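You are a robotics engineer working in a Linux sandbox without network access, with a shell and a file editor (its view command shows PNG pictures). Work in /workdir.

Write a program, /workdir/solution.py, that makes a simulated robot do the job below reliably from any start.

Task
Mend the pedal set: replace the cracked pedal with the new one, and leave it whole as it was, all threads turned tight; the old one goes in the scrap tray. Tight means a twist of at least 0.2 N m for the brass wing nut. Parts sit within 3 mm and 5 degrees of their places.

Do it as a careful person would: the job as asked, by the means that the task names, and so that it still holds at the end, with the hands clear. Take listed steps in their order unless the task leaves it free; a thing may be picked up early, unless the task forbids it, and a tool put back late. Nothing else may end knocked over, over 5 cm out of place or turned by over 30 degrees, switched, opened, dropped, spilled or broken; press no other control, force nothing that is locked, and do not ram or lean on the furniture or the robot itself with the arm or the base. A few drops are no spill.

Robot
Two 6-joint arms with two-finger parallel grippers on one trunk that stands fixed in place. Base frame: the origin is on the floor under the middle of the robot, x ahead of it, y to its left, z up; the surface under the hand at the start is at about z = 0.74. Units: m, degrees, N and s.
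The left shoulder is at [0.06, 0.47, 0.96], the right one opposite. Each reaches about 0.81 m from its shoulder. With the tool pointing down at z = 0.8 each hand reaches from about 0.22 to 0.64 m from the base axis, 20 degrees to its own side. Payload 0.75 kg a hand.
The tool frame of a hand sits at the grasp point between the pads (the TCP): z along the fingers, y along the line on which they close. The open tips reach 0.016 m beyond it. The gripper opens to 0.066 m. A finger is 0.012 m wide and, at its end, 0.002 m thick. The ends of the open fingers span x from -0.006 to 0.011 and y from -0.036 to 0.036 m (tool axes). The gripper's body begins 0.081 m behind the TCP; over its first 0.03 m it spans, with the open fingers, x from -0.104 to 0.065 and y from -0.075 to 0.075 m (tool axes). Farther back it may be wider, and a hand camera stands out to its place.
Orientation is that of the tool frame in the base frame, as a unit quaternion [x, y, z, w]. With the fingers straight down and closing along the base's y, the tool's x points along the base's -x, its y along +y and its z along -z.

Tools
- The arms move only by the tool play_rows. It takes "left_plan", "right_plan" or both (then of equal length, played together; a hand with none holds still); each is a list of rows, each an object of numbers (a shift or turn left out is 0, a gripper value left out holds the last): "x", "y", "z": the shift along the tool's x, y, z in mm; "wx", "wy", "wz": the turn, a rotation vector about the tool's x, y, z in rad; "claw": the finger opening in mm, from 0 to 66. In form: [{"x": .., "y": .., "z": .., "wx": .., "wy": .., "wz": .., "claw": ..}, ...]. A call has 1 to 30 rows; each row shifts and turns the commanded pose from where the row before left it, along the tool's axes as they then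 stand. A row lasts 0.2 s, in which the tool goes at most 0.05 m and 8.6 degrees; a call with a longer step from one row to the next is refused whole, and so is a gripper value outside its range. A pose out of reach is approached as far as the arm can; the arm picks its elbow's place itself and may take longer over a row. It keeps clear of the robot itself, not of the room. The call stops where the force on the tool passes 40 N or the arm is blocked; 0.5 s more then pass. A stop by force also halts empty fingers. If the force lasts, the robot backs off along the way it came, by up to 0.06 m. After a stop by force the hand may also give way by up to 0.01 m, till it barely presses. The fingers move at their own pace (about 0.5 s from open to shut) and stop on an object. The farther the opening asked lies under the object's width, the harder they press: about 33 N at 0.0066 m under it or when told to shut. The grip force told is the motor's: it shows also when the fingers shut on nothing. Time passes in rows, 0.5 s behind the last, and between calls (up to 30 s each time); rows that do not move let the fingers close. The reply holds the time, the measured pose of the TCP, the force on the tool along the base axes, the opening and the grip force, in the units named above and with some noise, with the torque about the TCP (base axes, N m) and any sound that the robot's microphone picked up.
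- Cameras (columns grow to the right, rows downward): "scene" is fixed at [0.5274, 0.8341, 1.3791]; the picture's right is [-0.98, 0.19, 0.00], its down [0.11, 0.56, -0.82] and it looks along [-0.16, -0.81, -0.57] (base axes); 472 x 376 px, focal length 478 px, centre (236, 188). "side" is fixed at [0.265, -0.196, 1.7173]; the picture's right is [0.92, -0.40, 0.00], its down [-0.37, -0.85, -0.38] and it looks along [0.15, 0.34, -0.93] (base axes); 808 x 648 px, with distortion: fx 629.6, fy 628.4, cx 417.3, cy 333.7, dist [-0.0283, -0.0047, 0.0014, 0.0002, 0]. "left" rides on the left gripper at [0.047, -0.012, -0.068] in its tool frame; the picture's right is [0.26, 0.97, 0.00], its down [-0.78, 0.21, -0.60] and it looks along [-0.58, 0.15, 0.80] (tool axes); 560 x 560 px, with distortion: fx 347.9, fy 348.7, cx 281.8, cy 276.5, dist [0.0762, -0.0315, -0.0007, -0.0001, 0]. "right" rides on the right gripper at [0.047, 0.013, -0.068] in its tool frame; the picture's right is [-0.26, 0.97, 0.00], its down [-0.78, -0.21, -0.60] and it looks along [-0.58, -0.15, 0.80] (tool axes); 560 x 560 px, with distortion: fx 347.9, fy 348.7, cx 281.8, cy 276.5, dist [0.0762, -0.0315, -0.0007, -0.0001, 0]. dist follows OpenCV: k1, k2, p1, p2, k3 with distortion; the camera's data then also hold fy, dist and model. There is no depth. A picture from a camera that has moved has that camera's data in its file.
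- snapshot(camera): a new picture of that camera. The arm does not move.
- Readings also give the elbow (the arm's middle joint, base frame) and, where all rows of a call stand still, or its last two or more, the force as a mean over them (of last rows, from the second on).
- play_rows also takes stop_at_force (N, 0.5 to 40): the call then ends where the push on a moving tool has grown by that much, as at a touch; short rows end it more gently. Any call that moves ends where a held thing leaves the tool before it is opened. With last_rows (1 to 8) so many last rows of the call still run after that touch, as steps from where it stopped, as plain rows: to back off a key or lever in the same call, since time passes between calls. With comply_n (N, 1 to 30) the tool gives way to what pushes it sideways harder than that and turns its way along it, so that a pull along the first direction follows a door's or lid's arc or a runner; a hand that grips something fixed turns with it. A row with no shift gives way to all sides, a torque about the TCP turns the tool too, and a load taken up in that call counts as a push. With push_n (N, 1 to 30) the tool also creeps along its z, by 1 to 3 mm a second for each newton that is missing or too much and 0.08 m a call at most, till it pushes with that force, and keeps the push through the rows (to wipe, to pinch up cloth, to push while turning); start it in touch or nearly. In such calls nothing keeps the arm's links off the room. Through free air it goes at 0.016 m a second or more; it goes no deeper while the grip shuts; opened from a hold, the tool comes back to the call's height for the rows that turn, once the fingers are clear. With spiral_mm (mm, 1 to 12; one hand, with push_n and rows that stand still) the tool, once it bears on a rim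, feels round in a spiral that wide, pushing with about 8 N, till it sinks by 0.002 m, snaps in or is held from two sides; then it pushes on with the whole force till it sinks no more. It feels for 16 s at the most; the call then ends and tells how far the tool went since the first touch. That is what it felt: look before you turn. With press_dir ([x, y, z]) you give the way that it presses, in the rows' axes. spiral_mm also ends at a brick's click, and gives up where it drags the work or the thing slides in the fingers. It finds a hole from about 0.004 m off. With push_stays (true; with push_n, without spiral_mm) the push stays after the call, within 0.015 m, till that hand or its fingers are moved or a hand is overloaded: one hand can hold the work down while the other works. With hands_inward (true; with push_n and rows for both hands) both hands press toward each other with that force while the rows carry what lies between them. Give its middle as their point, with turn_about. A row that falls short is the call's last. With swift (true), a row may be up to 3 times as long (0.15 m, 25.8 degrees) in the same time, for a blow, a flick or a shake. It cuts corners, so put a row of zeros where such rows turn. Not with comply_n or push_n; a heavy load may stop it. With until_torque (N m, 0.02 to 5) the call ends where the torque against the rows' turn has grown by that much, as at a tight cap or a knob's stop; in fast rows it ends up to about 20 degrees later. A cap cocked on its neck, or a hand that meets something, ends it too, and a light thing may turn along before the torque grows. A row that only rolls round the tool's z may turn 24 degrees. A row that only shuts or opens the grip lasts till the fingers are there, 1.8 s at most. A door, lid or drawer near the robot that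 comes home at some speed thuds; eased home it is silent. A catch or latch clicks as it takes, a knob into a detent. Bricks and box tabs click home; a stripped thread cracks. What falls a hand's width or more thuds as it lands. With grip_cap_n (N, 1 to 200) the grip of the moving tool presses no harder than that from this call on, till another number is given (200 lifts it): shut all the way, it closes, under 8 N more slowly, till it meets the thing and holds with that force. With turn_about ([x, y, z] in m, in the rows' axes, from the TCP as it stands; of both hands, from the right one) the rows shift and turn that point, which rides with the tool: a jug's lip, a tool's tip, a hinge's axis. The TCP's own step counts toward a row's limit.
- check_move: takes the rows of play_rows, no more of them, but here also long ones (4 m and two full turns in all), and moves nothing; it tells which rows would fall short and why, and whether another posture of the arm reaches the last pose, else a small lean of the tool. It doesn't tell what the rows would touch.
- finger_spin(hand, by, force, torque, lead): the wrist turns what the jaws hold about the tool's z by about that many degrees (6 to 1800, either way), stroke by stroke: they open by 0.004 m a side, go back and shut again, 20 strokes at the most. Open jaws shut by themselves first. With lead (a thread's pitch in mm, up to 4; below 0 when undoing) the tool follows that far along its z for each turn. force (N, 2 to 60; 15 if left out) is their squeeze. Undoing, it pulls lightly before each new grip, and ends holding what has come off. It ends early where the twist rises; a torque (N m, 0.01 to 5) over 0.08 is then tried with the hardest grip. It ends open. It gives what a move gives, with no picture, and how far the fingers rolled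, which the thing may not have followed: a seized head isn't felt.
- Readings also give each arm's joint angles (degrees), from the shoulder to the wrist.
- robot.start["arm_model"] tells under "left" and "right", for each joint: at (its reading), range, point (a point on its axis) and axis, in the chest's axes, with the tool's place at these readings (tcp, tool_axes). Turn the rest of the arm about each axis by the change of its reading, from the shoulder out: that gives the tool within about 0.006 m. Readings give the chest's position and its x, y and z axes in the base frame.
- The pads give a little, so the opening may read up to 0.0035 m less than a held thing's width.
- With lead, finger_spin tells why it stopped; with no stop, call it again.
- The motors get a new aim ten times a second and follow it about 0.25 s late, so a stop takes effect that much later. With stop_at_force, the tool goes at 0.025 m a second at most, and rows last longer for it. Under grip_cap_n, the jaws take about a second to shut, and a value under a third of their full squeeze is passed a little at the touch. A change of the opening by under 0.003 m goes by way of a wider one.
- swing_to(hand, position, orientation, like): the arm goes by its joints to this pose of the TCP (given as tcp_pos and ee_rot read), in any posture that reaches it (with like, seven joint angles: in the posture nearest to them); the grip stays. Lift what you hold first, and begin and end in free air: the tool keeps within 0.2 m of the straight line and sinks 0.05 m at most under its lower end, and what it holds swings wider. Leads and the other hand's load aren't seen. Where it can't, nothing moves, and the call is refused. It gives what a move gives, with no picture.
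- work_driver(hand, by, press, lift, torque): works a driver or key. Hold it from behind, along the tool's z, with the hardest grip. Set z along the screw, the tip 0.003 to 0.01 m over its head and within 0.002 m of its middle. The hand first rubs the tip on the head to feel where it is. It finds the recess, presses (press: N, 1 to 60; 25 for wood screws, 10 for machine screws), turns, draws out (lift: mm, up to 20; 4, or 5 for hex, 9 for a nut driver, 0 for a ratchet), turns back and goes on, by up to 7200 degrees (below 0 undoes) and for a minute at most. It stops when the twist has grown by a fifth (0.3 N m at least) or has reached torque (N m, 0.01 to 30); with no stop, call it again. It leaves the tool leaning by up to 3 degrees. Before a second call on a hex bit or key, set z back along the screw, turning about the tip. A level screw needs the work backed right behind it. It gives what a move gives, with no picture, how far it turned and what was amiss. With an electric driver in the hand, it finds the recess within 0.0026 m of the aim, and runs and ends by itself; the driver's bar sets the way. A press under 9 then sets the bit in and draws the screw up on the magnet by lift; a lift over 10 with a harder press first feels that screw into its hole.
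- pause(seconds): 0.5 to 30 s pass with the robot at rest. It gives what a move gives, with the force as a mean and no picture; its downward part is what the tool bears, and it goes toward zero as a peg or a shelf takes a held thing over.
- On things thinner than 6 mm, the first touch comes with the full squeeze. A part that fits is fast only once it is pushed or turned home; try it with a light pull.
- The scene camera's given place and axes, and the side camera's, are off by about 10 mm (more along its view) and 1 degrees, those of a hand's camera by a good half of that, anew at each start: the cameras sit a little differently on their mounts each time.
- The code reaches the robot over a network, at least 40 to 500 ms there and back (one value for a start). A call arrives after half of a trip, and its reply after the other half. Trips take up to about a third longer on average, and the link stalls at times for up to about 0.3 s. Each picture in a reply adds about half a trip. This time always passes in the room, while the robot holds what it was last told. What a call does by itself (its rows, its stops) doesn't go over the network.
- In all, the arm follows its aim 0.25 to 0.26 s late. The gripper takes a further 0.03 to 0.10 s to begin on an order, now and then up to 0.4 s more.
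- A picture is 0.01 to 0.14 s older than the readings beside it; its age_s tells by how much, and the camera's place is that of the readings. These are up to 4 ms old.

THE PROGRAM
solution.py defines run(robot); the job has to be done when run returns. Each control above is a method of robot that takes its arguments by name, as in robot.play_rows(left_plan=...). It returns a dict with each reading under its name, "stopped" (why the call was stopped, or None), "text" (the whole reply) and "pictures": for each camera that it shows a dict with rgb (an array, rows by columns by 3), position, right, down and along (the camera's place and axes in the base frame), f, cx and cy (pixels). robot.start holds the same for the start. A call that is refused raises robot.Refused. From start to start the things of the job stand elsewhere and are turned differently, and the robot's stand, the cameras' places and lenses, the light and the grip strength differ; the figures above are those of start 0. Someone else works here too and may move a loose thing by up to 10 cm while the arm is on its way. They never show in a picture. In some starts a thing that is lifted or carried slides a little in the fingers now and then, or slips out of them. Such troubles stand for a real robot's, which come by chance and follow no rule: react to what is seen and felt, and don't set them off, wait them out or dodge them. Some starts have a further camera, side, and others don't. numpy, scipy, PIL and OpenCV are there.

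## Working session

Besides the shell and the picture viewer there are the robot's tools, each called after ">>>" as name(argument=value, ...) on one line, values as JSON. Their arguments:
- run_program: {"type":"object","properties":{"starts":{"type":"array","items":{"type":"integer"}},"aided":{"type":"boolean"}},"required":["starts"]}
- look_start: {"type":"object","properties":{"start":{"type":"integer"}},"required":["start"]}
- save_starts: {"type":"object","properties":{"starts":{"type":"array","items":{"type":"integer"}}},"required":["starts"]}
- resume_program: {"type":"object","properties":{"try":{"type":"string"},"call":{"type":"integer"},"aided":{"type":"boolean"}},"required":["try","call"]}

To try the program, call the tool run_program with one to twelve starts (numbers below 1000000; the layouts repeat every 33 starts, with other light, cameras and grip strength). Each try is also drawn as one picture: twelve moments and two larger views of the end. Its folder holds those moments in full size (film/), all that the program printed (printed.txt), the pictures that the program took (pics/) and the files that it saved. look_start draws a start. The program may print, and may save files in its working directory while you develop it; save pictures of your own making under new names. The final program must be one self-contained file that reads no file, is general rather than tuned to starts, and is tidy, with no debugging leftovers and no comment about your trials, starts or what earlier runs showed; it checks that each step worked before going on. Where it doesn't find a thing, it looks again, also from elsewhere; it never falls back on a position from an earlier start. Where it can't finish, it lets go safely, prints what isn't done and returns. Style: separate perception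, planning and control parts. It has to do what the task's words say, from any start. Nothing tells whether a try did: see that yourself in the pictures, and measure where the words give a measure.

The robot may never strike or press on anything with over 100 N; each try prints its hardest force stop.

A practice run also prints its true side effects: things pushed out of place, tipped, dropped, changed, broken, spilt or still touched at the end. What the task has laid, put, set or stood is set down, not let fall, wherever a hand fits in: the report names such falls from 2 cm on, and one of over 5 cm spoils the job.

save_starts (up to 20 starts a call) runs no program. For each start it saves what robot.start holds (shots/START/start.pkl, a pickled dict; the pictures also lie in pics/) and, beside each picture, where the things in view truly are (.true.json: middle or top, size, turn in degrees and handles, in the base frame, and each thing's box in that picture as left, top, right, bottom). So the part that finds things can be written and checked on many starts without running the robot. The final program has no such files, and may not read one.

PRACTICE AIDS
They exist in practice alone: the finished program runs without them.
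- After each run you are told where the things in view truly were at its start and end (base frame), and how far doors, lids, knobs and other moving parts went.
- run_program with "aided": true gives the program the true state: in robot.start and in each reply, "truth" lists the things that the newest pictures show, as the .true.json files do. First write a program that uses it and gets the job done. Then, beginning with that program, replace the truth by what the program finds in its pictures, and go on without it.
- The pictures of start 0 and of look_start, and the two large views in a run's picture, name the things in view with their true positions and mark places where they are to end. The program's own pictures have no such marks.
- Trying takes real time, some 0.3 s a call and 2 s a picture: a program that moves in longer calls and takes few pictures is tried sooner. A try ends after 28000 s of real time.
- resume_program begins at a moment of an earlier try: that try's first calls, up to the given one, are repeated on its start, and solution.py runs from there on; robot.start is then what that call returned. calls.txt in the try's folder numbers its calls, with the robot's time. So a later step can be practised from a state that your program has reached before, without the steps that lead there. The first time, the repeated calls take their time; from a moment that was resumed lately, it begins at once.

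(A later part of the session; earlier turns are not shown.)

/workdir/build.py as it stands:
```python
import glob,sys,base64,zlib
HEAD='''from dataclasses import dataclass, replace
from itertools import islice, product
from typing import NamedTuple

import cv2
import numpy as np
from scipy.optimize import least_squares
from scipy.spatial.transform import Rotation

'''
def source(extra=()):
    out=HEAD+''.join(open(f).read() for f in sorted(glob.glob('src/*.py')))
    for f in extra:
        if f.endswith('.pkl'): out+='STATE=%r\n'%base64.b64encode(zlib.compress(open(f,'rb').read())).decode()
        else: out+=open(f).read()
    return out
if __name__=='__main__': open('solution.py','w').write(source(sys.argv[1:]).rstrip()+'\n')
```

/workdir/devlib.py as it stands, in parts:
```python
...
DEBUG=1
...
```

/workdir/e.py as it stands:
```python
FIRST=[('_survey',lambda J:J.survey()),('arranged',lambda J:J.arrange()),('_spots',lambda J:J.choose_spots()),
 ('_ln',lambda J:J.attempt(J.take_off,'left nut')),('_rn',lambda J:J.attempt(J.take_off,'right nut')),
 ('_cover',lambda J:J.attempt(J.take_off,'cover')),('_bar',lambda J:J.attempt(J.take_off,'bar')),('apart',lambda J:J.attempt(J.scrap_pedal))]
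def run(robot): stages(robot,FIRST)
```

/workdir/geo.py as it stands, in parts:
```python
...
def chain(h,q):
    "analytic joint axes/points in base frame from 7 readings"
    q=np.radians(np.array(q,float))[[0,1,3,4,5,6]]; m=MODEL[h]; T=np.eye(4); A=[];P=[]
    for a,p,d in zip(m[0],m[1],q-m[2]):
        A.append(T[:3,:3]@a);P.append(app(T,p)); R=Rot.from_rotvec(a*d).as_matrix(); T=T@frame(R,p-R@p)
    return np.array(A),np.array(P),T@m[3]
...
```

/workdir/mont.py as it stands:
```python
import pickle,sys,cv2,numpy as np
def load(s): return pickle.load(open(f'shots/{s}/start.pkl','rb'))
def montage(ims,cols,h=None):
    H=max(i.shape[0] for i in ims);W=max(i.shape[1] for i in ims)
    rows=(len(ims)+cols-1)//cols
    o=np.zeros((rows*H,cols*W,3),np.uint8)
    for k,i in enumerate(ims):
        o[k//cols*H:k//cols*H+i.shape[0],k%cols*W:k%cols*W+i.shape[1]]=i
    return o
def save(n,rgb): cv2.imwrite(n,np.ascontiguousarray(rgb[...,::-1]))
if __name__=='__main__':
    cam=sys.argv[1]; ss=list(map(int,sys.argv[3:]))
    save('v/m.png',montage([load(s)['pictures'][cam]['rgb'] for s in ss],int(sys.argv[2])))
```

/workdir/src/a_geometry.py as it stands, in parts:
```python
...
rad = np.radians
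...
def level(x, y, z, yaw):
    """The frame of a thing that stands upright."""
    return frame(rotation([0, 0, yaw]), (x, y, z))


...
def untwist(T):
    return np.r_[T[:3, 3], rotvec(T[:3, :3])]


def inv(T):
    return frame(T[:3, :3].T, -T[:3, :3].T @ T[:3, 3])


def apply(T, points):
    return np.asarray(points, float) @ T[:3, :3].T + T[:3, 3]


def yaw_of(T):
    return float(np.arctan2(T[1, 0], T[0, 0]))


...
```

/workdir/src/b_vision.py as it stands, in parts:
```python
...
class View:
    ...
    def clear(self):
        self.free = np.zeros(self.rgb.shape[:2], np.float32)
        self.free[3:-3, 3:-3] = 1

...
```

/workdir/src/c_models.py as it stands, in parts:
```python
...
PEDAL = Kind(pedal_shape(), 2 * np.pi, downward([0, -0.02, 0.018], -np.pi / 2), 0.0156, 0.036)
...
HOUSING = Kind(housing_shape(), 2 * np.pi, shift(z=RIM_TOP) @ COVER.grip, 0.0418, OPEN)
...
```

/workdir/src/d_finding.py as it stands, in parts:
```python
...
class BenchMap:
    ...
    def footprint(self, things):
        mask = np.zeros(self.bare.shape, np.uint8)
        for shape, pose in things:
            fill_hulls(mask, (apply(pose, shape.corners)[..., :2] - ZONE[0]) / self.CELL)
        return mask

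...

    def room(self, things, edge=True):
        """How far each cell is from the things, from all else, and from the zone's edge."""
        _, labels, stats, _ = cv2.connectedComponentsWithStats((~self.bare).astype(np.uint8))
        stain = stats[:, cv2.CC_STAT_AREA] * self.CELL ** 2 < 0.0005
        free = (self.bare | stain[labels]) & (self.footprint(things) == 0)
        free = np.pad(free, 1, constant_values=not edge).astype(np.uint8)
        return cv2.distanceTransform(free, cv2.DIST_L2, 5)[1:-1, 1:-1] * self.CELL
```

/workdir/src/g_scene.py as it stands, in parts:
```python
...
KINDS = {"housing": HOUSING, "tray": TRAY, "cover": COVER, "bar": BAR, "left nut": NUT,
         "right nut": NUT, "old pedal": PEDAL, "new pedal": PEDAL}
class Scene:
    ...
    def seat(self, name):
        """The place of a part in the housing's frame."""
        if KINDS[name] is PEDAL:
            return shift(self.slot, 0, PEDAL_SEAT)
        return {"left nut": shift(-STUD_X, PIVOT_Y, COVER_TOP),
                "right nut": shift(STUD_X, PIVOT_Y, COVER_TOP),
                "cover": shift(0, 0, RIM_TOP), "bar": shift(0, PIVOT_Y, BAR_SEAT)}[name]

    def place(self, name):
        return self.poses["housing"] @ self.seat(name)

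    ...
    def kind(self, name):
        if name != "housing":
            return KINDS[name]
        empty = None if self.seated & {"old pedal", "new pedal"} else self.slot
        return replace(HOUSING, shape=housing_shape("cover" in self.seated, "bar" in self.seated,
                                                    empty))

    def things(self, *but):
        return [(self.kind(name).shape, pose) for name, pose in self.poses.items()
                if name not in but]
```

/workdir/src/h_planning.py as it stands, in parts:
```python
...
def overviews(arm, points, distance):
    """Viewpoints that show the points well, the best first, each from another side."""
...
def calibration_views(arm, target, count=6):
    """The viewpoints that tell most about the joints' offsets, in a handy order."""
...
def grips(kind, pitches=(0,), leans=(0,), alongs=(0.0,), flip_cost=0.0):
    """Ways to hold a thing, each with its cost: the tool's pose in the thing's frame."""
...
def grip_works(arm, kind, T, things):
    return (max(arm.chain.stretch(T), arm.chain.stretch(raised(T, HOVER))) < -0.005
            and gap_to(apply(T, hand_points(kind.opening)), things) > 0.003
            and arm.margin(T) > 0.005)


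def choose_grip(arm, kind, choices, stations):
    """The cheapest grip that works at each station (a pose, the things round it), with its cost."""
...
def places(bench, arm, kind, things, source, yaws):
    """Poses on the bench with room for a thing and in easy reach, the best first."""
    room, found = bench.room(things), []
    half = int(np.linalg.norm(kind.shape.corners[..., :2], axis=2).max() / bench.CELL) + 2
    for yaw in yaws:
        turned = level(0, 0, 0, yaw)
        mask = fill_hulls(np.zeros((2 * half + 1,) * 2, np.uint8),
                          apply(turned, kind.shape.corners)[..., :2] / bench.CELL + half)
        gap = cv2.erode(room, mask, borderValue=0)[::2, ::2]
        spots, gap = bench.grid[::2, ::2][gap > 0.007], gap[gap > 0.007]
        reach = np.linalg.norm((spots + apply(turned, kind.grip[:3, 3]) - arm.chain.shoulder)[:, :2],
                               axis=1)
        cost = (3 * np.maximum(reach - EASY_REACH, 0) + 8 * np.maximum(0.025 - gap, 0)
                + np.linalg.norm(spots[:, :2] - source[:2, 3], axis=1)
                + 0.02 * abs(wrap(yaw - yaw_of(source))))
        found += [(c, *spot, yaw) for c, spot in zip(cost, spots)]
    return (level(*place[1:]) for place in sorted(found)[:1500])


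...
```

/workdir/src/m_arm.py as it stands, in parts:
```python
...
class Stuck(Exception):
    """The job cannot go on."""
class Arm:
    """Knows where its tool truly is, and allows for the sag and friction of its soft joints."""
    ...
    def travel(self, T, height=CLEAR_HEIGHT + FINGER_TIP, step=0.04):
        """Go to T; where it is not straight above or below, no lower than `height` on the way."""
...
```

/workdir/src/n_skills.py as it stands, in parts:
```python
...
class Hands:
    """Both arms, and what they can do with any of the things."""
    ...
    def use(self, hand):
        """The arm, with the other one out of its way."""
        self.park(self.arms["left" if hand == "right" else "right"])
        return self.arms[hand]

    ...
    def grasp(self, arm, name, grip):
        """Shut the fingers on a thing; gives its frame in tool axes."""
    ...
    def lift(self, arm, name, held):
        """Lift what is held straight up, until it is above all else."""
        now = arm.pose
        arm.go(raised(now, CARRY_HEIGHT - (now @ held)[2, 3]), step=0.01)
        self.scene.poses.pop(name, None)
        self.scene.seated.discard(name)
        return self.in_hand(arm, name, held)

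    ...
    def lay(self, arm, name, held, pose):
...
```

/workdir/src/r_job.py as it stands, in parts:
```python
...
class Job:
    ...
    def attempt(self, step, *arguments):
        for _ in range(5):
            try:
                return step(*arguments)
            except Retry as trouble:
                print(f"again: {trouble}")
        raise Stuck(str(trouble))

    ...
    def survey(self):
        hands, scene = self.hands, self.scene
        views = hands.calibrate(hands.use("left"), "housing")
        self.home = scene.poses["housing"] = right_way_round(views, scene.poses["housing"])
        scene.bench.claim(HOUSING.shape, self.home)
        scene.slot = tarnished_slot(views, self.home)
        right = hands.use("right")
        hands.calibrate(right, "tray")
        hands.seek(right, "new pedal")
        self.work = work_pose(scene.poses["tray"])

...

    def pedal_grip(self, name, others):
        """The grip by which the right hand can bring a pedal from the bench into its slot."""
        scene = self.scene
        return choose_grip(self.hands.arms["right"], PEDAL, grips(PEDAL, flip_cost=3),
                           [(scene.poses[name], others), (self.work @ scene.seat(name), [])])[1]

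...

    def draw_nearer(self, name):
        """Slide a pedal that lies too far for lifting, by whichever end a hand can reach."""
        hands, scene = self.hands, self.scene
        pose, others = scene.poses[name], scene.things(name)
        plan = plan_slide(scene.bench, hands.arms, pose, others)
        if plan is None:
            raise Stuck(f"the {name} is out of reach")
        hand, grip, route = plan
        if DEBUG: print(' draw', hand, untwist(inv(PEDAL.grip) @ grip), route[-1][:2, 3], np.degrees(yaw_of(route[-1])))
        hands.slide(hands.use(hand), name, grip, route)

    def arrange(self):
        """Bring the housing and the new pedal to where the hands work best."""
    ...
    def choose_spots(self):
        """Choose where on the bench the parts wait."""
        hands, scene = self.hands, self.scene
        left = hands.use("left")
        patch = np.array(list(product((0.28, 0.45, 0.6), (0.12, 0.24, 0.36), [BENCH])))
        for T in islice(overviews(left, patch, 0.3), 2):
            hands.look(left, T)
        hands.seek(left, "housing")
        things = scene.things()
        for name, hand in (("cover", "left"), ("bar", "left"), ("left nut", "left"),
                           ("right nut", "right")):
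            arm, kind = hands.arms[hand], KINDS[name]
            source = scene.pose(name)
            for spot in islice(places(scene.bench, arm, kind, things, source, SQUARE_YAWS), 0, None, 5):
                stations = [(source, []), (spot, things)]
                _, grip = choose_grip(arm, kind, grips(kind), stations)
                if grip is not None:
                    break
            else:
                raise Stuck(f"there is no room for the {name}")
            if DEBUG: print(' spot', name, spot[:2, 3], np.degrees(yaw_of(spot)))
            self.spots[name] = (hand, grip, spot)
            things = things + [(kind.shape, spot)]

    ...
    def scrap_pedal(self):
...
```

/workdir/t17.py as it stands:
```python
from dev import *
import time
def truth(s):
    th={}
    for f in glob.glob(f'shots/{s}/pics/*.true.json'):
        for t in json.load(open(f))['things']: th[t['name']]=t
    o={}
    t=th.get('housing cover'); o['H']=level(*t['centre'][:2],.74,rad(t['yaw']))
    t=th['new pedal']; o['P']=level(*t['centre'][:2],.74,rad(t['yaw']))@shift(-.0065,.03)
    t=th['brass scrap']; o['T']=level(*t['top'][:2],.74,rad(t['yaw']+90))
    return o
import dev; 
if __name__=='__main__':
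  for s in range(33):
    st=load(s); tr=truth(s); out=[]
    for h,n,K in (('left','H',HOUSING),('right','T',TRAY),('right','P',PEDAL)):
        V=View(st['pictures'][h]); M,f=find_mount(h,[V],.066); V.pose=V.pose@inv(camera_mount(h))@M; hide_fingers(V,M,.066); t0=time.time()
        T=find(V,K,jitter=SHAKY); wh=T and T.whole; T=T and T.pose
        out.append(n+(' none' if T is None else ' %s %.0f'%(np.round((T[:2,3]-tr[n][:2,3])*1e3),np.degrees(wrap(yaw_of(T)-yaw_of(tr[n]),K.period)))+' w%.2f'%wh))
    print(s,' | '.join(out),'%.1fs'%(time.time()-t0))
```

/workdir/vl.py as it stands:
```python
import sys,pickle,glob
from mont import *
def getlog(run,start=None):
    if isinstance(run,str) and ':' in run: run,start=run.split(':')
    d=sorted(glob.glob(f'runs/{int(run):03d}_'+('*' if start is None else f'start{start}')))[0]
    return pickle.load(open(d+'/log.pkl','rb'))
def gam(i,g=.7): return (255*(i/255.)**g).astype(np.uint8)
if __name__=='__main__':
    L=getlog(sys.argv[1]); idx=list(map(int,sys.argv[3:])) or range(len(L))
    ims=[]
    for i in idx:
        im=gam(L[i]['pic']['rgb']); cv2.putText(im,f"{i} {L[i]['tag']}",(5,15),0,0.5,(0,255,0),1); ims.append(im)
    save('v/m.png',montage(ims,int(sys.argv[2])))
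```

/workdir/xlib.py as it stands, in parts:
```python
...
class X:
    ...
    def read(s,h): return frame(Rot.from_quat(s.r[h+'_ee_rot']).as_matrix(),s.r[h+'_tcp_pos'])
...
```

```bash
cd /workdir && cat > dry.py <<'E'
import sys,time
from t17 import *
import dev
class Fake:
    def __init__(s,st): s.start=st
LOG=[]
def follow(self,way,lead=1.0,**o):
    for q in way:
        lim=self.chain.limits
        if (q<lim[:,0]).any() or (q>lim[:,1]).any(): LOG.append('LIMIT %s'%np.degrees(q).round())
        if abs(q-self.joints).max()>rad(30): LOG.append('JUMP %s %s'%(np.degrees(self.joints).round(),np.degrees(q).round()))
        self.joints=q
Arm.follow=follow
Arm.claw=lambda s,w,**o:setattr(s,'width',max(w,getattr(s,'exp',0)))
Arm.roll=lambda s,a,**o:setattr(s,'joints',s.joints+np.eye(6)[5]*a*s.chain.roll_sense)
def look(self,arm,T=None):
    if T is not None: arm.travel(T)
Hands.look=look
def recheck(self,arm,name): arm.exp=KINDS[name].width
Hands.recheck=recheck
Hands.in_hand=lambda s,a,n,h:h
def setup(s,edit=None):
    st=load(s); tr=truth(s); J=Job(Fake(st)); P=dict(housing=tr['H'],tray=tr['T']); P['new pedal']=tr['P']
    if edit: edit(P)
    g=J.scene.bench.grid; ty=round((tr['T'][1,3]+.002)/.05)*.05-.002 if s not in(8,31) else -.302; tx=tr['T'][0,3]
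    card=max(.63,max(apply(P[n],KINDS[n].shape.corners)[...,0].max() for n in ('housing','new pedal'))+.02)
    J.scene.bench.bare=(g[...,1]>ty-.095)&(g[...,1]<ty+.74)&~((abs(g[...,1]-ty-.696)<.014)&(abs(g[...,0]-tx)<.13))&(g[...,0]<card)
    def seek(self,arm,name):
        T=self.scene.poses.setdefault(name,P[name]); n=len(list(islice(overviews(arm,apply(T,KINDS[name].shape.corners).reshape(-1,3),.29),2)))
        if n<2: LOG.append('FEW VIEWS %s %d'%(name,n))
        return T
    def calibrate(self,arm,name):
        V=calibration_views(arm,apply(self.seek(arm,name),[0,0,.04])); 
        if len(V)<6: LOG.append('CAL %d'%len(V))
        for T in V: arm.travel(T)
    Hands.seek=seek; Hands.calibrate=calibrate; dev.right_way_round=lambda v,h:h; dev.tarnished_slot=lambda v,h:.06
    return J
def picture(J,ims):
    b=J.scene.bench; im=np.dstack([b.bare*120+60]*3).astype(np.uint8)
    im[b.footprint([(HOUSING.shape,J.home)])>0]=(150,150,220); im[b.footprint([(PEDAL.shape,J.p0)])>0]=(150,220,220)
    for (n,T),c in zip(J.scene.poses.items(),[(130,70,30),(200,30,30),(255,220,0),(255,0,255),(0,0,255),(170,100,50),(255,255,200),(0,90,0)]): im[b.footprint([(KINDS[n].shape,T)])>0]=c
    im=cv2.resize(np.ascontiguousarray(im[::-1,::-1]),None,fx=1.25,fy=1.25,interpolation=cv2.INTER_NEAREST); ims.append(np.pad(im,((2,2),(2,2),(0,0))))
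if __name__=='__main__':
    ims=[]; S=list(map(int,sys.argv[1:])) or range(33); dev.DEBUG=0
    for s in S:
        LOG.clear(); t0=time.time(); J=setup(s); J.p0=truth(s)['P']
        sl=Hands.slide; Hands.slide=lambda self,arm,name,g,r,sl=sl:(LOG.append('slide %s %s'%(arm.hand,name)),sl(self,arm,name,g,r))
        try:
            J.survey(); J.arrange(); J.choose_spots()
            for n in ('left nut','right nut','cover','bar'): J.attempt(J.take_off,n)
            J.scrap_pedal()
        except Stuck as e: LOG.append('STUCK %s'%e)
        Hands.slide=sl
        print(s,'%.0fs'%(time.time()-t0),[l for l in LOG if l!='slide left housing'][:5],flush=True); picture(J,ims); cv2.putText(ims[-1],str(s),(3,14),0,.5,(255,0,0),2)
    save('v/m.png',montage(ims,5))
E
sed -i 's/        raise Stuck(str(trouble))/        raise Stuck(reason)/; s/                print(f"again: {trouble}")/                reason = str(trouble)\n                print(f"again: {reason}")/' src/r_job.py
timeout 560 python3 dry.py 28 0 24
```

```text
28 6s []
0 6s ['slide left new pedal', 'STUCK the new pedal is out of reach']
24 6s ['slide left new pedal']
```

```bash
cd /workdir && sed -i 's/dev.DEBUG=0/dev.DEBUG=len(S)==1/' dry.py && python3 dry.py 0 | grep -v "reach\|width" ; timeout 560 python3 dry.py
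```

```text
 route gap 0.0255752 14
  slid housing [-0. -0. -0.  0. -0.  0.] [ 0.4 -0.8  0.3] 0.0418
 draw left [ 0.031  0.    -0.001  0.    -0.524  0.   ] [0.515 0.008] 0.0
  slid new pedal [ 0. -0. -0. -0.  0. -0.] [ 0.4 -0.8  0.3] 0.0156
0 5s ['slide left new pedal', 'STUCK the new pedal is out of reach']
1 5s []
2 7s []
3 6s []
4 6s []
5 7s []
6 6s []
7 7s ['slide right new pedal']
8 6s ['slide right new pedal']
9 6s []
10 6s []
11 6s ['slide right new pedal']
12 7s []
13 5s []
14 7s []
15 6s []
16 6s []
17 6s []
18 8s ['slide right new pedal']
19 6s []
20 6s []
21 6s []
22 6s ['slide right new pedal']
23 6s []
24 6s ['slide left new pedal']
25 6s []
26 5s []
27 7s ['slide left new pedal']
28 5s []
29 7s []
30 6s []
31 5s []
32 6s []
```

View /workdir/v/m.png

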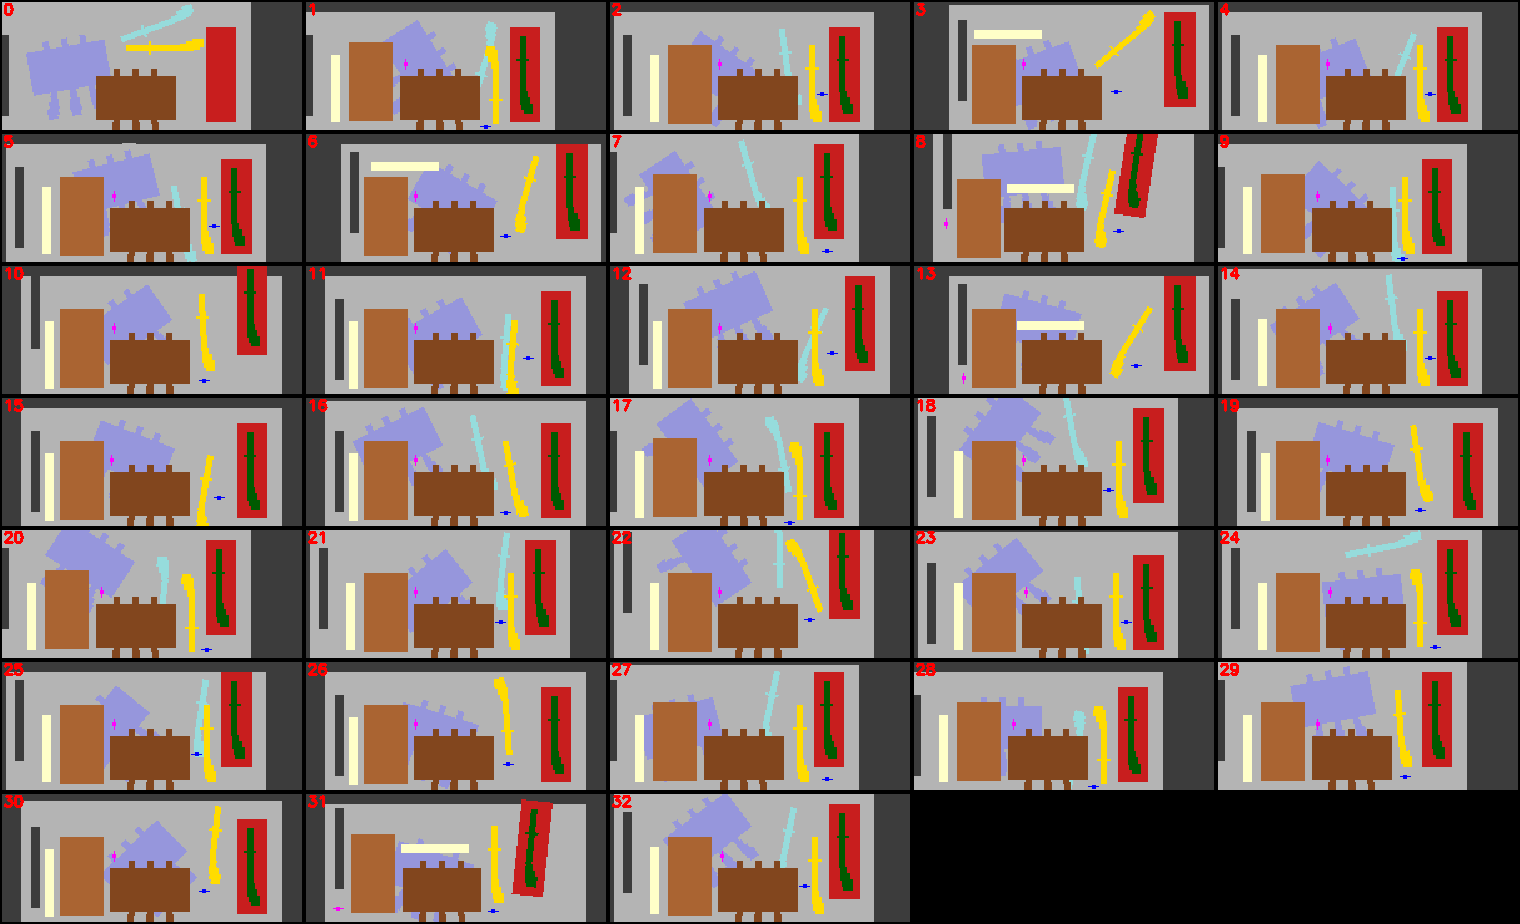

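```bash
cd /workdir && python3 - <<'E'
p='src/h_planning.py'; s=open(p).read()
s=s.replace('''    return (level(*place[1:]) for place in sorted(found)[:1500])
''','''    found = np.array(sorted(found)).reshape(-1, 5)[:, 1:]
    while len(found):
        yield level(*found[0])
        found = found[abs(found - found[0]).max(1) > 0.01]
''').replace("spots, gap = bench.grid[::2, ::2][gap > 0.007], gap[gap > 0.007]","spots, gap = bench.grid[::2, ::2][gap > 0.011], gap[gap > 0.011]")
open(p,'w').write(s)
p='src/r_job.py'; s=open(p).read()
a=s.index('    def pedal_grip'); b=s.index('    def draw_nearer')
s=s[:a]+'''    def pedal_grip(self, pose, others):
        """The grip by which the right hand can bring a pedal from the bench into its slot."""
        return choose_grip(self.hands.arms["right"], PEDAL, grips(PEDAL, flip_cost=3),
                           [(pose, others), (self.work @ self.scene.seat("new pedal"), [])])[1]

    def plan_lift(self, name, later):
        """Grip and place for lifting a pedal to where it is easy to take `later`, or None."""
        arm, scene = self.hands.arms["right"], self.scene
        pose, others = scene.poses[name], scene.things(name)
        choices = [choice for choice in grips(PEDAL, range(-30, 31, 10))
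                   if grip_works(arm, PEDAL, pose @ choice[1], others)]
        goals = places(scene.bench, arm, PEDAL, later, pose, rad([-90, 90, -80, 100, -100, 80]))
        for goal in islice(goals, 200 if choices else 0):
            _, grip = choose_grip(arm, PEDAL, choices, [(pose, others), (goal, others)])
            if grip is not None and self.pedal_grip(goal, later) is not None:
                return grip, goal
        return None

    def fetch_pedal(self, name, route):
        """Bring a pedal into the right hand's easy reach, and out of the housing's route."""
        hands, scene = self.hands, self.scene
        swept = [(scene.kind("housing").shape, pose) for pose in route]
        for _ in range(5):
            pose, later = scene.poses[name], scene.things(name) + swept
            room = scene.bench.distance_from(swept)[scene.bench.footprint([(PEDAL.shape, pose)]) > 0]
            if room.min(initial=1) > 0.007 and self.pedal_grip(pose, later) is not None:
                return
            if plan := self.plan_lift(name, later):
                arm, (grip, goal) = hands.use("right"), plan
                if DEBUG: print(' stage to', goal[:2, 3], np.degrees(yaw_of(goal)), untwist(inv(PEDAL.grip) @ grip))
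                hands.lay(arm, name, hands.lift(arm, name, hands.grasp(arm, name, grip)), goal)
            else:
                self.draw_nearer(name)
            hands.seek(hands.use("right"), name)
        raise Stuck(f"the {name} cannot be brought within reach")

'''+s[b:]
s=s.replace("SQUARE_YAWS), 0, None, 5):","SQUARE_YAWS), 300):")
open(p,'w').write(s)
p='src/d_finding.py'; s=open(p).read()
s=s.replace('''    def room(self, things''','''    def distance_from(self, things):
        return cv2.distanceTransform(1 - self.footprint(things), cv2.DIST_L2, 5) * self.CELL

    def room(self, things''')
open(p,'w').write(s)
E
python3 dry.py | grep -v '\[\]'; python3 build.py devlib.py e.py
```

```text
0 7s ['slide left new pedal']
7 7s ['slide right new pedal']
8 6s ['slide right new pedal']
11 7s ['slide right new pedal']
18 8s ['slide right new pedal']
22 6s ['slide right new pedal']
24 7s ['slide left new pedal']
27 7s ['slide left new pedal']
```

>>> run_program(starts=[28,0,13], aided=true)

```text
start 28: the program crashed; ended at 246 s after 156 calls; force stops 0; side effects: none; picture: runs/016_start28/film.png
truly, at the start (base frame, m): pedal housing middle [0.453, 0.217, 0.783], turned -91.0 degrees; left pedal middle [0.424, 0.284, 0.779], turned -91.0 degrees; middle pedal middle [0.423, 0.217, 0.779], turned -91.0 degrees; new pedal middle [0.381, -0.015, 0.75], turned 78.0 degrees; housing cover middle [0.453, 0.217, 0.815], turned -91.0 degrees; brass wing nut middle [0.472, 0.309, 0.822], turned -91.0 degrees; brass wing nut middle [0.47, 0.125, 0.822], turned -91.0 degrees; cracked pedal middle [0.422, 0.151, 0.779], turned -91.0 degrees; brass scrap top [0.427, -0.202, 0.744], turned -90.0 degrees; felt hammer head middle [0.339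, 0.565, 0.779], turned -90.0 degrees; scrap tray middle [0.427, -0.202, 0.754], turned -90.0 degrees; hammer rest rail middle [0.432, 0.492, 0.748], turned -1.0 degrees; felt hammer head middle [0.339, 0.597, 0.779], turned -90.0 degrees; felt hammer head middle [0.339, 0.629, 0.779], turned -90.0 degrees; felt hammer head middle [0.339, 0.661, 0.779], turned -90.0 degrees; head rack middle [0.335, 0.645, 0.761], turned -90.0 degrees
truly, at the end (base frame, m): pedal housing middle [0.369, 0.088, 0.783], turned -90.0 degrees; left pedal middle [0.34, 0.155, 0.779], turned -91.0 degrees; middle pedal middle [0.34, 0.089, 0.779], turned -90.0 degrees; new pedal middle [0.404, -0.101, 0.75], turned 80.0 degrees; housing cover middle [0.369, 0.088, 0.815], turned -90.0 degrees; brass wing nut middle [0.388, 0.18, 0.822], turned -90.0 degrees; brass wing nut middle [0.387, -0.004, 0.822], turned -90.0 degrees; cracked pedal middle [0.339, 0.022, 0.779], turned -90.0 degrees; brass scrap top [0.427, -0.202, 0.744], turned -90.0 degrees; white mailer left front ear middle [0.268, -0.464, 0.741], turned to -0.0 degrees (shut 90.0, open 0.0); white mailer left outer wall middle [0.355, -0.457, 0.741], turned to -0.0 degrees (shut 90.0, open 0.0); white mailer left wall top middle [0.355, -0.425, 0.741], turned to 0.0 degrees (shut 90.0, open 0.0); white mailer left inner wall middle [0.355, -0.393, 0.741], turned to 0.0 degrees (shut 90.0, open 0.0); white mailer front wall middle [0.267, -0.58, 0.741], turned to 0.0 degrees (shut 90.0, open 0.0); white mailer middle [0.355, -0.58, 0.741], turned -90.0 degrees; white mailer left back ear middle [0.442, -0.464, 0.741], turned to 0.0 degrees (shut 90.0, open 0.0)
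truly, parts that move: white mailer left outer wall turns from 90 (shut) to 0 (open) degrees: -0 at the start, -0 to -0 on the way, -0 at the end; white mailer left wall top turns from 90 (shut) to 0 (open) degrees: 0 at the start, 0 to 0 on the way, 0 at the end; white mailer left inner wall turns from 90 (shut) to 0 (open) degrees: 0 at the start, 0 to 0 on the way, 0 at the end; white mailer front wall turns from 90 (shut) to 0 (open) degrees: 0 at the start, 0 to 0 on the way, 0 at the end; white mailer left back ear turns from 90 (shut) to 0 (open) degrees: 0 at the start, 0 to 0 on the way, 0 at the end; white mailer back wall turns from 90 (shut) to 0 (open) degrees: -0 at the start, -0 to -0 on the way, -0 at the end; white mailer left front ear turns from 90 (shut) to 0 (open) degrees: -0 at the start, -0 to -0 on the way, -0 at the end
ousing has not got to its place
 route gap 0.024 4
  track share 0.84 n 95 [ 0.37 -0.88 -3.93] [0.32 0.33 1.48]
  reach housing [ 0.15  0.7   0.69  0.2   0.54 -1.89]
  width 0.0419
  slid housing [ 18.55  19.21   0.39  -4.34  18.83 -17.09] [-4.7 19.1  2.2] 0.0419
 seek housing True (array([373.66,  92.81]), '-89.5', '0.86')
again: the housing has not got to its place
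 route gap 0.024 4
  track share 0.95 n 105 [-0.48 -0.16 -3.96] [0.32 0.33 1.45]
  reach housing [ 0.66  0.19  0.59 -1.59 -1.96  1.47]
  width 0.0419
  slid housing [-18.46 -18.35   0.07   5.91 -23.03 -17.19] [-3.3 18.2  4.8] 0.042
 seek housing True (array([372.12,  91.81]), '-90.0', '0.86')
again: the housing has not got to its place
 route gap 0.024 4
  track share 0.94 n 108 [-0.87 -0.18 -2.14] [0.32 0.33 1.43]
  reach housing [-0.34 -0.14 -0.28 -1.65  3.71 -2.25]
  width 0.042
  slid housing [-18.01 -16.64   0.06   5.79 -23.05  -8.59] [-4.3 19.2  4.7] 0.042
 seek housing True (array([371.7 ,  91.65]), '-90.1', '0.87')
again: the housing has not got to its place
 route gap 0.024 4
  track share 0.95 n 110 [-0.95 -0.13 -1.82] [0.32 0.33 1.43]
  reach housing [-0.72  0.07  0.49 -1.67 -1.93 -0.92]
  width 0.0417
  slid housing [-17.77 -16.25   0.14  10.03 -24.47  -5.72] [-5.2 19.   6.3] 0.0419
 seek housing True (array([371.17,  91.23]), '-90.3', '0.86')
again: the housing has not got to its place
Traceback (most recent call last):
  File "solution.py", line 1720, in run
    def run(robot): stages(robot,FIRST)
                    ~~~~~~^^^^^^^^^^^^^
  File "solution.py", line 1714, in stages
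    print('==',name,'call',R.n,'t %.0f'%R.last['t'],'cpu %.0f'%time.process_time()); R.tag=name; f(J)
                                                                                                 ~^^^
  File "solution.py", line 1717, in <lambda>
    FIRST=[('_survey',lambda J:J.survey()),('arranged',lambda J:J.arrange()),('_spots',lambda J:J.choose_spots()),
                                                                ~~~~~~~~~^^
  File "solution.py", line 1605, in arrange
    self.attempt(self.move_housing, self.work)
    ~~~~~~~~~~~~^^^^^^^^^^^^^^^^^^^^^^^^^^^^^^
  File "solution.py", line 1515, in attempt
    raise Stuck(reason)
<run_path>.Stuck: the housing has not got to its place

start 0: the program crashed; ended at 201 s after 119 calls; force stops 0; side effects: none; picture: runs/016_start0/film.png
truly, at the start (base frame, m): pedal housing middle [0.452, 0.285, 0.783], turned -80.0 degrees; left pedal middle [0.411, 0.345, 0.779], turned -80.0 degrees; middle pedal middle [0.423, 0.28, 0.779], turned -80.0 degrees; new pedal middle [0.591, 0.002, 0.75], turned 20.0 degrees; housing cover middle [0.452, 0.285, 0.815], turned -80.0 degrees; brass wing nut middle [0.454, 0.379, 0.822], turned -80.0 degrees; brass wing nut middle [0.487, 0.198, 0.822], turned -80.0 degrees; cracked pedal middle [0.435, 0.215, 0.779], turned -80.0 degrees; brass scrap top [0.427, -0.202, 0.744], turned -90.0 degrees; felt hammer head middle [0.339, 0.565, 0.779], turned -90.0 degrees; felt hammer head middle [0.339, 0.597, 0.779], turned -90.0 degrees; hammer rest rail middle [0.432, 0.492, 0.748], turned -1.0 degrees; felt hammer head middle [0.339, 0.629, 0.779], turned -90.0 degrees; felt hammer head middle [0.339, 0.661, 0.779], turned -90.0 degrees; head rack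 middle [0.335, 0.645, 0.761], turned -90.0 degrees; felt hammer head middle [0.339, 0.693, 0.779], turned -90.0 degrees
truly, at the end (base frame, m): pedal housing middle [0.357, 0.078, 0.783], turned -90.0 degrees; left pedal middle [0.327, 0.144, 0.779], turned -90.0 degrees; middle pedal middle [0.327, 0.078, 0.779], turned -90.0 degrees; new pedal middle [0.515, 0.027, 0.75], turned 1.0 degrees; housing cover middle [0.357, 0.078, 0.815], turned -90.0 degrees; brass wing nut middle [0.374, 0.17, 0.822], turned -90.0 degrees; brass wing nut middle [0.375, -0.014, 0.822], turned -90.0 degrees; cracked pedal middle [0.327, 0.011, 0.779], turned -90.0 degrees; brass scrap top [0.427, -0.202, 0.744], turned -90.0 degrees; felt hammer head middle [0.339, 0.565, 0.779], turned -90.0 degrees; felt hammer head middle [0.339, 0.597, 0.779], turned -90.0 degrees; felt hammer head middle [0.339, 0.629, 0.779], turned -90.0 degrees; hammer rest rail middle [0.432, 0.492, 0.748], turned -1.0 degrees; scrap tray middle [0.427, -0.202, 0.754], turned -90.0 degrees; felt hammer head middle [0.339, 0.661, 0.779], turned -90.0 degrees; head rack middle [0.335, 0.645, 0.761], turned -90.0 degrees
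truly, parts that move: white mailer left front ear turns from 90 (shut) to 0 (open) degrees: -0 at the start, -0 to -0 on the way, -0 at the end; white mailer left outer wall turns from 90 (shut) to 0 (open) degrees: -0 at the start, -0 to -0 on the way, -0 at the end; white mailer left wall top turns from 90 (shut) to 0 (open) degrees: 0 at the start, 0 to 0 on the way, 0 at the end; white mailer left inner wall turns from 90 (shut) to 0 (open) degrees: 0 at the start, 0 to 0 on the way, 0 at the end; white mailer front wall turns from 90 (shut) to 0 (open) degrees: 0 at the start, 0 to 0 on the way, 0 at the end; white mailer left back ear turns from 90 (shut) to 0 (open) degrees: 0 at the start, 0 to 0 on the way, 0 at the end
-0.    0.   -0.52  0.  ] [0.53 0.01] -0.1496336634830851
 seek new pedal True (array([515.06,  99.3 ]), '19.1', '0.66')
 seek new pedal True (array([514.71,  99.13]), '19.0', '0.89')
again: the new pedal was not where it had been
 draw left [0.05 0.   0.   0.   0.   0.  ] [0.49 0.04] -0.9749426607610455
  recheck new pedal [1.06 1.03 4.25]
  reach new pedal [-1.21 -1.21 -0.43 -2.59 -0.39  5.03]
  width 0.0157
  slid new pedal [ 6.03  3.81  0.74  0.91  1.14 -9.07] [-15.1  14.8   1.9] 0.0157
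 seek new pedal True (array([518.55,  56.36]), '1.1', '1.00')
 draw right [-0.09 -0.   -0.    0.    0.35  0.  ] [0.5  0.02] -18.877206382279148
 seek new pedal True (array([518.15,  56.19]), '1.1', '1.00')
again: the new pedal was not where it had been
 draw right [-0.07 -0.   -0.    0.    0.35  0.  ] [0.5  0.02] 1.0537288045149984
 seek new pedal True (array([518.2,  55.6]), '1.1', '0.98')
again: the new pedal was not where it had been
 draw right [-0.07 -0.   -0.    0.    0.35  0.  ] [0.5  0.02] 1.0887038057621248
 seek new pedal True (array([520.1 ,  55.81]), '1.3', '0.97')
again: the new pedal was not where it had been
 draw right [-0.09 -0.   -0.    0.    0.35  0.  ] [0.5  0.02] -18.698323014858893
 seek new pedal True (array([517.96,  55.46]), '1.0', '1.00')
again: the new pedal was not where it had been
Traceback (most recent call last):
  File "solution.py", line 1720, in run
    def run(robot): stages(robot,FIRST)
                    ~~~~~~^^^^^^^^^^^^^
  File "solution.py", line 1714, in stages
    print('==',name,'call',R.n,'t %.0f'%R.last['t'],'cpu %.0f'%time.process_time()); R.tag=name; f(J)
                                                                                                 ~^^^
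  File "solution.py", line 1717, in <lambda>
    FIRST=[('_survey',lambda J:J.survey()),('arranged',lambda J:J.arrange()),('_spots',lambda J:J.choose_spots()),
                                                                ~~~~~~~~~^^
  File "solution.py", line 1607, in arrange
    self.attempt(self.fetch_pedal, "new pedal", [self.scene.poses["housing"]])
    ~~~~~~~~~~~~^^^^^^^^^^^^^^^^^^^^^^^^^^^^^^^^^^^^^^^^^^^^^^^^^^^^^^^^^^^^^^
  File "solution.py", line 1515, in attempt
    raise Stuck(reason)
<run_path>.Stuck: the new pedal was not where it had been

start 13: the program crashed; ended at 169 s after 116 calls; force stops 0; side effects: none; picture: runs/016_start13/film.png
truly, at the start (base frame, m): pedal housing middle [0.475, 0.104, 0.783], turned -105.0 degrees; left pedal middle [0.463, 0.176, 0.779], turned -105.0 degrees; middle pedal middle [0.446, 0.112, 0.779], turned -105.0 degrees; new pedal middle [0.42, -0.197, 0.75], turned -122.0 degrees; housing cover middle [0.475, 0.104, 0.815], turned -105.0 degrees; brass wing nut middle [0.516, 0.189, 0.822], turned -105.0 degrees; brass wing nut middle [0.469, 0.011, 0.822], turned -105.0 degrees; cracked pedal middle [0.429, 0.048, 0.779], turned -105.0 degrees; brass scrap top [0.477, -0.352, 0.744], turned -90.0 degrees; scrap tray middle [0.477, -0.352, 0.754], turned -90.0 degrees; felt hammer head middle [0.389, 0.415, 0.779], turned -90.0 degrees; felt hammer head middle [0.389, 0.447, 0.779], turned -90.0 degrees; hammer rest rail middle [0.482, 0.342, 0.748], turned -1.0 degrees; felt hammer head middle [0.389, 0.479, 0.779], turned -90.0 degrees
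truly, at the end (base frame, m): pedal housing middle [0.38, 0.048, 0.783], turned -89.0 degrees; left pedal middle [0.349, 0.114, 0.779], turned -89.0 degrees; middle pedal middle [0.35, 0.048, 0.779], turned -89.0 degrees; new pedal middle [0.42, -0.197, 0.75], turned -122.0 degrees; housing cover middle [0.38, 0.048, 0.815], turned -89.0 degrees; brass wing nut middle [0.396, 0.14, 0.822], turned -89.0 degrees; brass wing nut middle [0.4, -0.044, 0.822], turned -89.0 degrees; cracked pedal middle [0.352, -0.019, 0.779], turned -89.0 degrees; brass scrap top [0.477, -0.352, 0.744], turned -90.0 degrees; white mailer left inner wall middle [0.405, -0.543, 0.741], turned to 0.0 degrees (shut 90.0, open 0.0); white mailer left front ear middle [0.318, -0.614, 0.741], turned to -0.0 degrees (shut 90.0, open 0.0); white mailer left wall top middle [0.405, -0.575, 0.741], turned to 0.0 degrees (shut 90.0, open 0.0); white mailer left outer wall middle [0.405, -0.607, 0.741], turned to -0.0 degrees (shut 90.0, open 0.0); scrap tray middle [0.477, -0.352, 0.754], turned -90.0 degrees; white mailer left back ear middle [0.492, -0.614, 0.741], turned to 0.0 degrees (shut 90.0, open 0.0); white mailer front wall middle [0.317, -0.73, 0.741], turned to 0.0 degrees (shut 90.0, open 0.0)
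truly, parts that move: white mailer left inner wall turns from 90 (shut) to 0 (open) degrees: 0 at the start, 0 to 0 on the way, 0 at the end; white mailer left front ear turns from 90 (shut) to 0 (open) degrees: -0 at the start, -0 to -0 on the way, -0 at the end; white mailer left wall top turns from 90 (shut) to 0 (open) degrees: 0 at the start, 0 to 0 on the way, 0 at the end; white mailer left outer wall turns from 90 (shut) to 0 (open) degrees: -0 at the start, -0 to -0 on the way, -0 at the end; white mailer left back ear turns from 90 (shut) to 0 (open) degrees: 0 at the start, 0 to 0 on the way, 0 at the end; white mailer front wall turns from 90 (shut) to 0 (open) degrees: 0 at the start, 0 to 0 on the way, 0 at the end
ot to its place
 route gap 0.036000002 4
  track share 0.88 n 97 [ 0.11 -0.04 -1.77] [0.32 0.33 1.49]
  reach housing [-0.4  -0.15  0.27  1.46 -2.7   1.9 ]
  width 0.0419
  slid housing [ 15.27  19.25  -0.31 -11.76  12.26 -11.24] [-4.3 18.7  2.3] 0.042
 seek housing True (array([373.21,  39.56]), '-90.2', '0.95')
again: the housing has not got to its place
 route gap 0.036000002 4
  track share 0.89 n 99 [-0.7   0.13 -3.77] [0.32 0.33 1.49]
  reach housing [-0.04  0.4   0.21 -1.16  0.29 -5.32]
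  width 0.0419
  slid housing [ 14.2   18.04   0.06 -10.2   13.78 -15.55] [-2.4 17.1  1.7] 0.0419
 seek housing True (array([372.1 ,  39.28]), '-90.1', '0.95')
again: the housing has not got to its place
 route gap 0.036000002 4
  track share 0.88 n 99 [-0.99 -0.08 -3.38] [0.32 0.33 1.49]
  reach housing [-0.54 -0.09 -0.33  1.63 -2.51 -4.2 ]
  width 0.042
  slid housing [ 14.61  16.97   0.02  -4.12  25.   -13.3 ] [-4.4 19.   1.6] 0.0421
 seek housing True (array([371.53,  38.95]), '-90.2', '0.94')
again: the housing has not got to its place
 route gap 0.036000002 4
  track share 0.85 n 95 [-0.89  0.18 -4.4 ] [0.32 0.33 1.5 ]
  reach housing [-0.09  0.71  0.31 -1.19  0.3  -0.74]
  width 0.0416
  slid housing [14.25 16.64 -0.1  -6.09  9.32 -6.94] [-3.  17.3  4. ] 0.0418
 seek housing True (array([371.27,  38.65]), '-90.3', '0.95')
again: the housing has not got to its place
Traceback (most recent call last):
  File "solution.py", line 1720, in run
    def run(robot): stages(robot,FIRST)
                    ~~~~~~^^^^^^^^^^^^^
  File "solution.py", line 1714, in stages
    print('==',name,'call',R.n,'t %.0f'%R.last['t'],'cpu %.0f'%time.process_time()); R.tag=name; f(J)
                                                                                                 ~^^^
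  File "solution.py", line 1717, in <lambda>
    FIRST=[('_survey',lambda J:J.survey()),('arranged',lambda J:J.arrange()),('_spots',lambda J:J.choose_spots()),
                                                                ~~~~~~~~~^^
  File "solution.py", line 1605, in arrange
    self.attempt(self.move_housing, self.work)
    ~~~~~~~~~~~~^^^^^^^^^^^^^^^^^^^^^^^^^^^^^^
  File "solution.py", line 1515, in attempt
    raise Stuck(reason)
<run_path>.Stuck: the housing has not got to its place
```

```bash
cd /workdir && for s in 28 0 13; do echo "## $s"; head -24 runs/016_start$s/printed.txt | cut -c1-200; done; python3 vl.py 16:0 5 0 1 2 3 4 5 6 7 8 15 && python3 -c "
import cv2; i=cv2.imread('v/m.png'); cv2.imwrite('v/m.png',cv2.resize(i,None,fx=.55,fy=.55,interpolation=cv2.INTER_AREA))"
```

```text
## 28
== _survey call 0 t 0 cpu 2
 seek housing True (array([451.15, 216.91]), '-89.1', '0.87')
  offsets 6 [-0.   -0.03 -0.02 -1.68  0.59 -2.  ] [-0.   -0.11  0.18 -1.78  0.36 -1.3 ] [0.01 0.06 0.09 0.04 0.05 0.09] [0.88 0.96 0.97 0.89 0.96 0.97]
 seek tray True (array([ 431.01, -199.57]), '-2.7', '1.00')
  offsets 6 [-0.   -0.15 -0.01  0.55  0.98 -3.03] [-0.   -0.22  0.14  0.52  1.1  -3.45] [0.01 0.07 0.1  0.06 0.06 0.14] [0.93 0.99 1.   0.94 1.   1.  ]
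 seek new pedal True None
 seek new pedal False None
 seek new pedal False None
 seek new pedal False (array([344.52, -13.64]), '78.1', '1.00')
== arranged call 46 t 94 cpu 13
 stage to [ 0.37 -0.1 ] 80.0 [0.   0.   0.   0.   0.   3.14]
  recheck new pedal [ 0.65 -0.12 -5.04]
  reach new pedal [ 0.93 -0.3  -0.15 -0.19  4.93 -1.24]
  width 0.0156
  held new pedal share 0.95 n 71 [-1.22 -0.3   0.84  4.15 -7.12  0.37] [ 0.56  0.19  0.47 10.11  2.68  0.74]
  held new pedal share 0.97 n 73 [ 0.17  0.12 -0.18  5.6   1.18  0.41] [0.55 0.19 0.46 9.51 2.72 0.72]
  lay new pedal [-0.39 -0.18  0.44 -0.5   2.61  4.22] [2.6 4.  5.8]
 seek new pedal True None
 seek new pedal False (array([367.79, -97.62]), '80.5', '0.82')
 seek new pedal True None
 seek new pedal False (array([368.91, -98.56]), '80.0', '1.00')
 route gap 0.024 11
  track share 0.95 n 106 [0.46 0.13 1.19] [0.32 0.33 1.42]
  reach housing [ 0.17  0.45  0.02 -0.97 -3.17  4.02]
## 0
== _survey call 0 t 0 cpu 2
 seek housing False (array([455.16, 285.09]), '-79.6', '0.76')
 seek housing True (array([450.91, 285.64]), '-80.2', '0.83')
  offsets 6 [-0.   -0.06 -0.17  4.24  0.   -1.15] [-0.    0.01 -0.28  4.35  0.08 -1.19] [0.01 0.06 0.08 0.04 0.05 0.09] [0.9  0.89 0.95 0.98 0.91 0.86]
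 seek tray False (array([ 422.12, -207.87]), '0.1', '0.82')
 seek tray True (array([ 425.63, -212.32]), '0.0', '1.00')
  offsets 6 [-0.    0.01 -0.13 -0.24 -2.35 -0.  ] [-0.    0.11 -0.18 -0.44 -2.37 -0.32] [0.01 0.08 0.11 0.06 0.07 0.14] [0.89 0.94 0.91 0.88 1.   1.  ]
 seek new pedal True (array([586.05,  26.62]), '19.9', '1.00')
== arranged call 37 t 72 cpu 11
 route gap 0.0319628 14
  track share 0.95 n 106 [ 0.23 -0.07  0.91] [0.32 0.33 1.45]
  reach housing [-0.54  0.51 -0.11 -0.48  1.83 -0.68]
  width 0.0421
  slid housing [-3.4  -6.59  2.86 -0.32  0.67 13.24] [-4.7 14.8 -4.3] 0.0419
 seek housing True (array([348.1 ,  67.39]), '-91.2', '0.93')
 seek housing True (array([367.07,  78.54]), '-89.5', '0.91')
  offsets 6 [-0.   -0.03 -0.12 -0.46 -2.41  0.07] [ 0.   -0.02 -0.16 -0.48 -2.29  0.13] [0.01 0.08 0.13 0.04 0.06 0.09] [0.92 0.95 0.94 0.91 0.87 0.94]
 draw left [ 0.06  0.   -0.    0.   -0.52  0.  ] [0.53 0.01] -0.1496336634830851
 seek new pedal True (array([515.06,  99.3 ]), '19.1', '0.66')
 seek new pedal True (array([514.71,  99.13]), '19.0', '0.89')
again: the new pedal was not where it had been
 draw left [0.05 0.   0.   0.   0.   0.  ] [0.49 0.04] -0.9749426607610455
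  recheck new pedal [1.06 1.03 4.25]
  reach new pedal [-1.21 -1.21 -0.43 -2.59 -0.39  5.03]
## 13
== _survey call 0 t 0 cpu 2
 seek housing True (array([476.77, 103.91]), '-104.7', '0.83')
  offsets 6 [-0.   -0.2   0.13  3.16  0.3  -2.35] [-0.   -0.36  0.54  3.24 -0.38 -1.33] [0.01 0.07 0.11 0.03 0.06 0.09] [0.88 0.96 0.93 0.97 0.96 0.94]
 seek tray False (array([ 471.48, -355.28]), '0.9', '0.98')
  offsets 6 [ 0.    0.13 -0.24 -2.1  -1.5   1.55] [ 0.    0.38 -0.52 -2.41 -1.55  1.95] [0.01 0.07 0.1  0.06 0.06 0.14] [0.94 1.   1.   1.   1.   1.  ]
 seek new pedal True (array([ 457.9 , -214.27]), '-122.8', '1.00')
== arranged call 34 t 66 cpu 11
 route gap 0.036000002 9
  track share 0.93 n 105 [ 0.48  0.07 -1.25] [0.32 0.33 1.43]
  reach housing [-0.53  0.34 -0.72 -0.54  3.06 -0.64]
  width 0.0417
  slid housing [ 15.44  21.79  -0.39 -10.23   8.09 -30.88] [ 8.9 -1.1 -5. ] 0.042
 seek housing True (array([374.45,  40.89]), '-89.9', '0.95')
again: the housing has not got to its place
 route gap 0.036000002 4
  track share 0.88 n 97 [ 0.11 -0.04 -1.77] [0.32 0.33 1.49]
  reach housing [-0.4  -0.15  0.27  1.46 -2.7   1.9 ]
  width 0.0419
  slid housing [ 15.27  19.25  -0.31 -11.76  12.26 -11.24] [-4.3 18.7  2.3] 0.042
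 seek housing True (array([373.21,  39.56]), '-90.2', '0.95')
again: the housing has not got to its place
 route gap 0.036000002 4
  track share 0.89 n 99 [-0.7   0.13 -3.77] [0.32 0.33 1.49]
  reach housing [-0.04  0.4   0.21 -1.16  0.29 -5.32]
```

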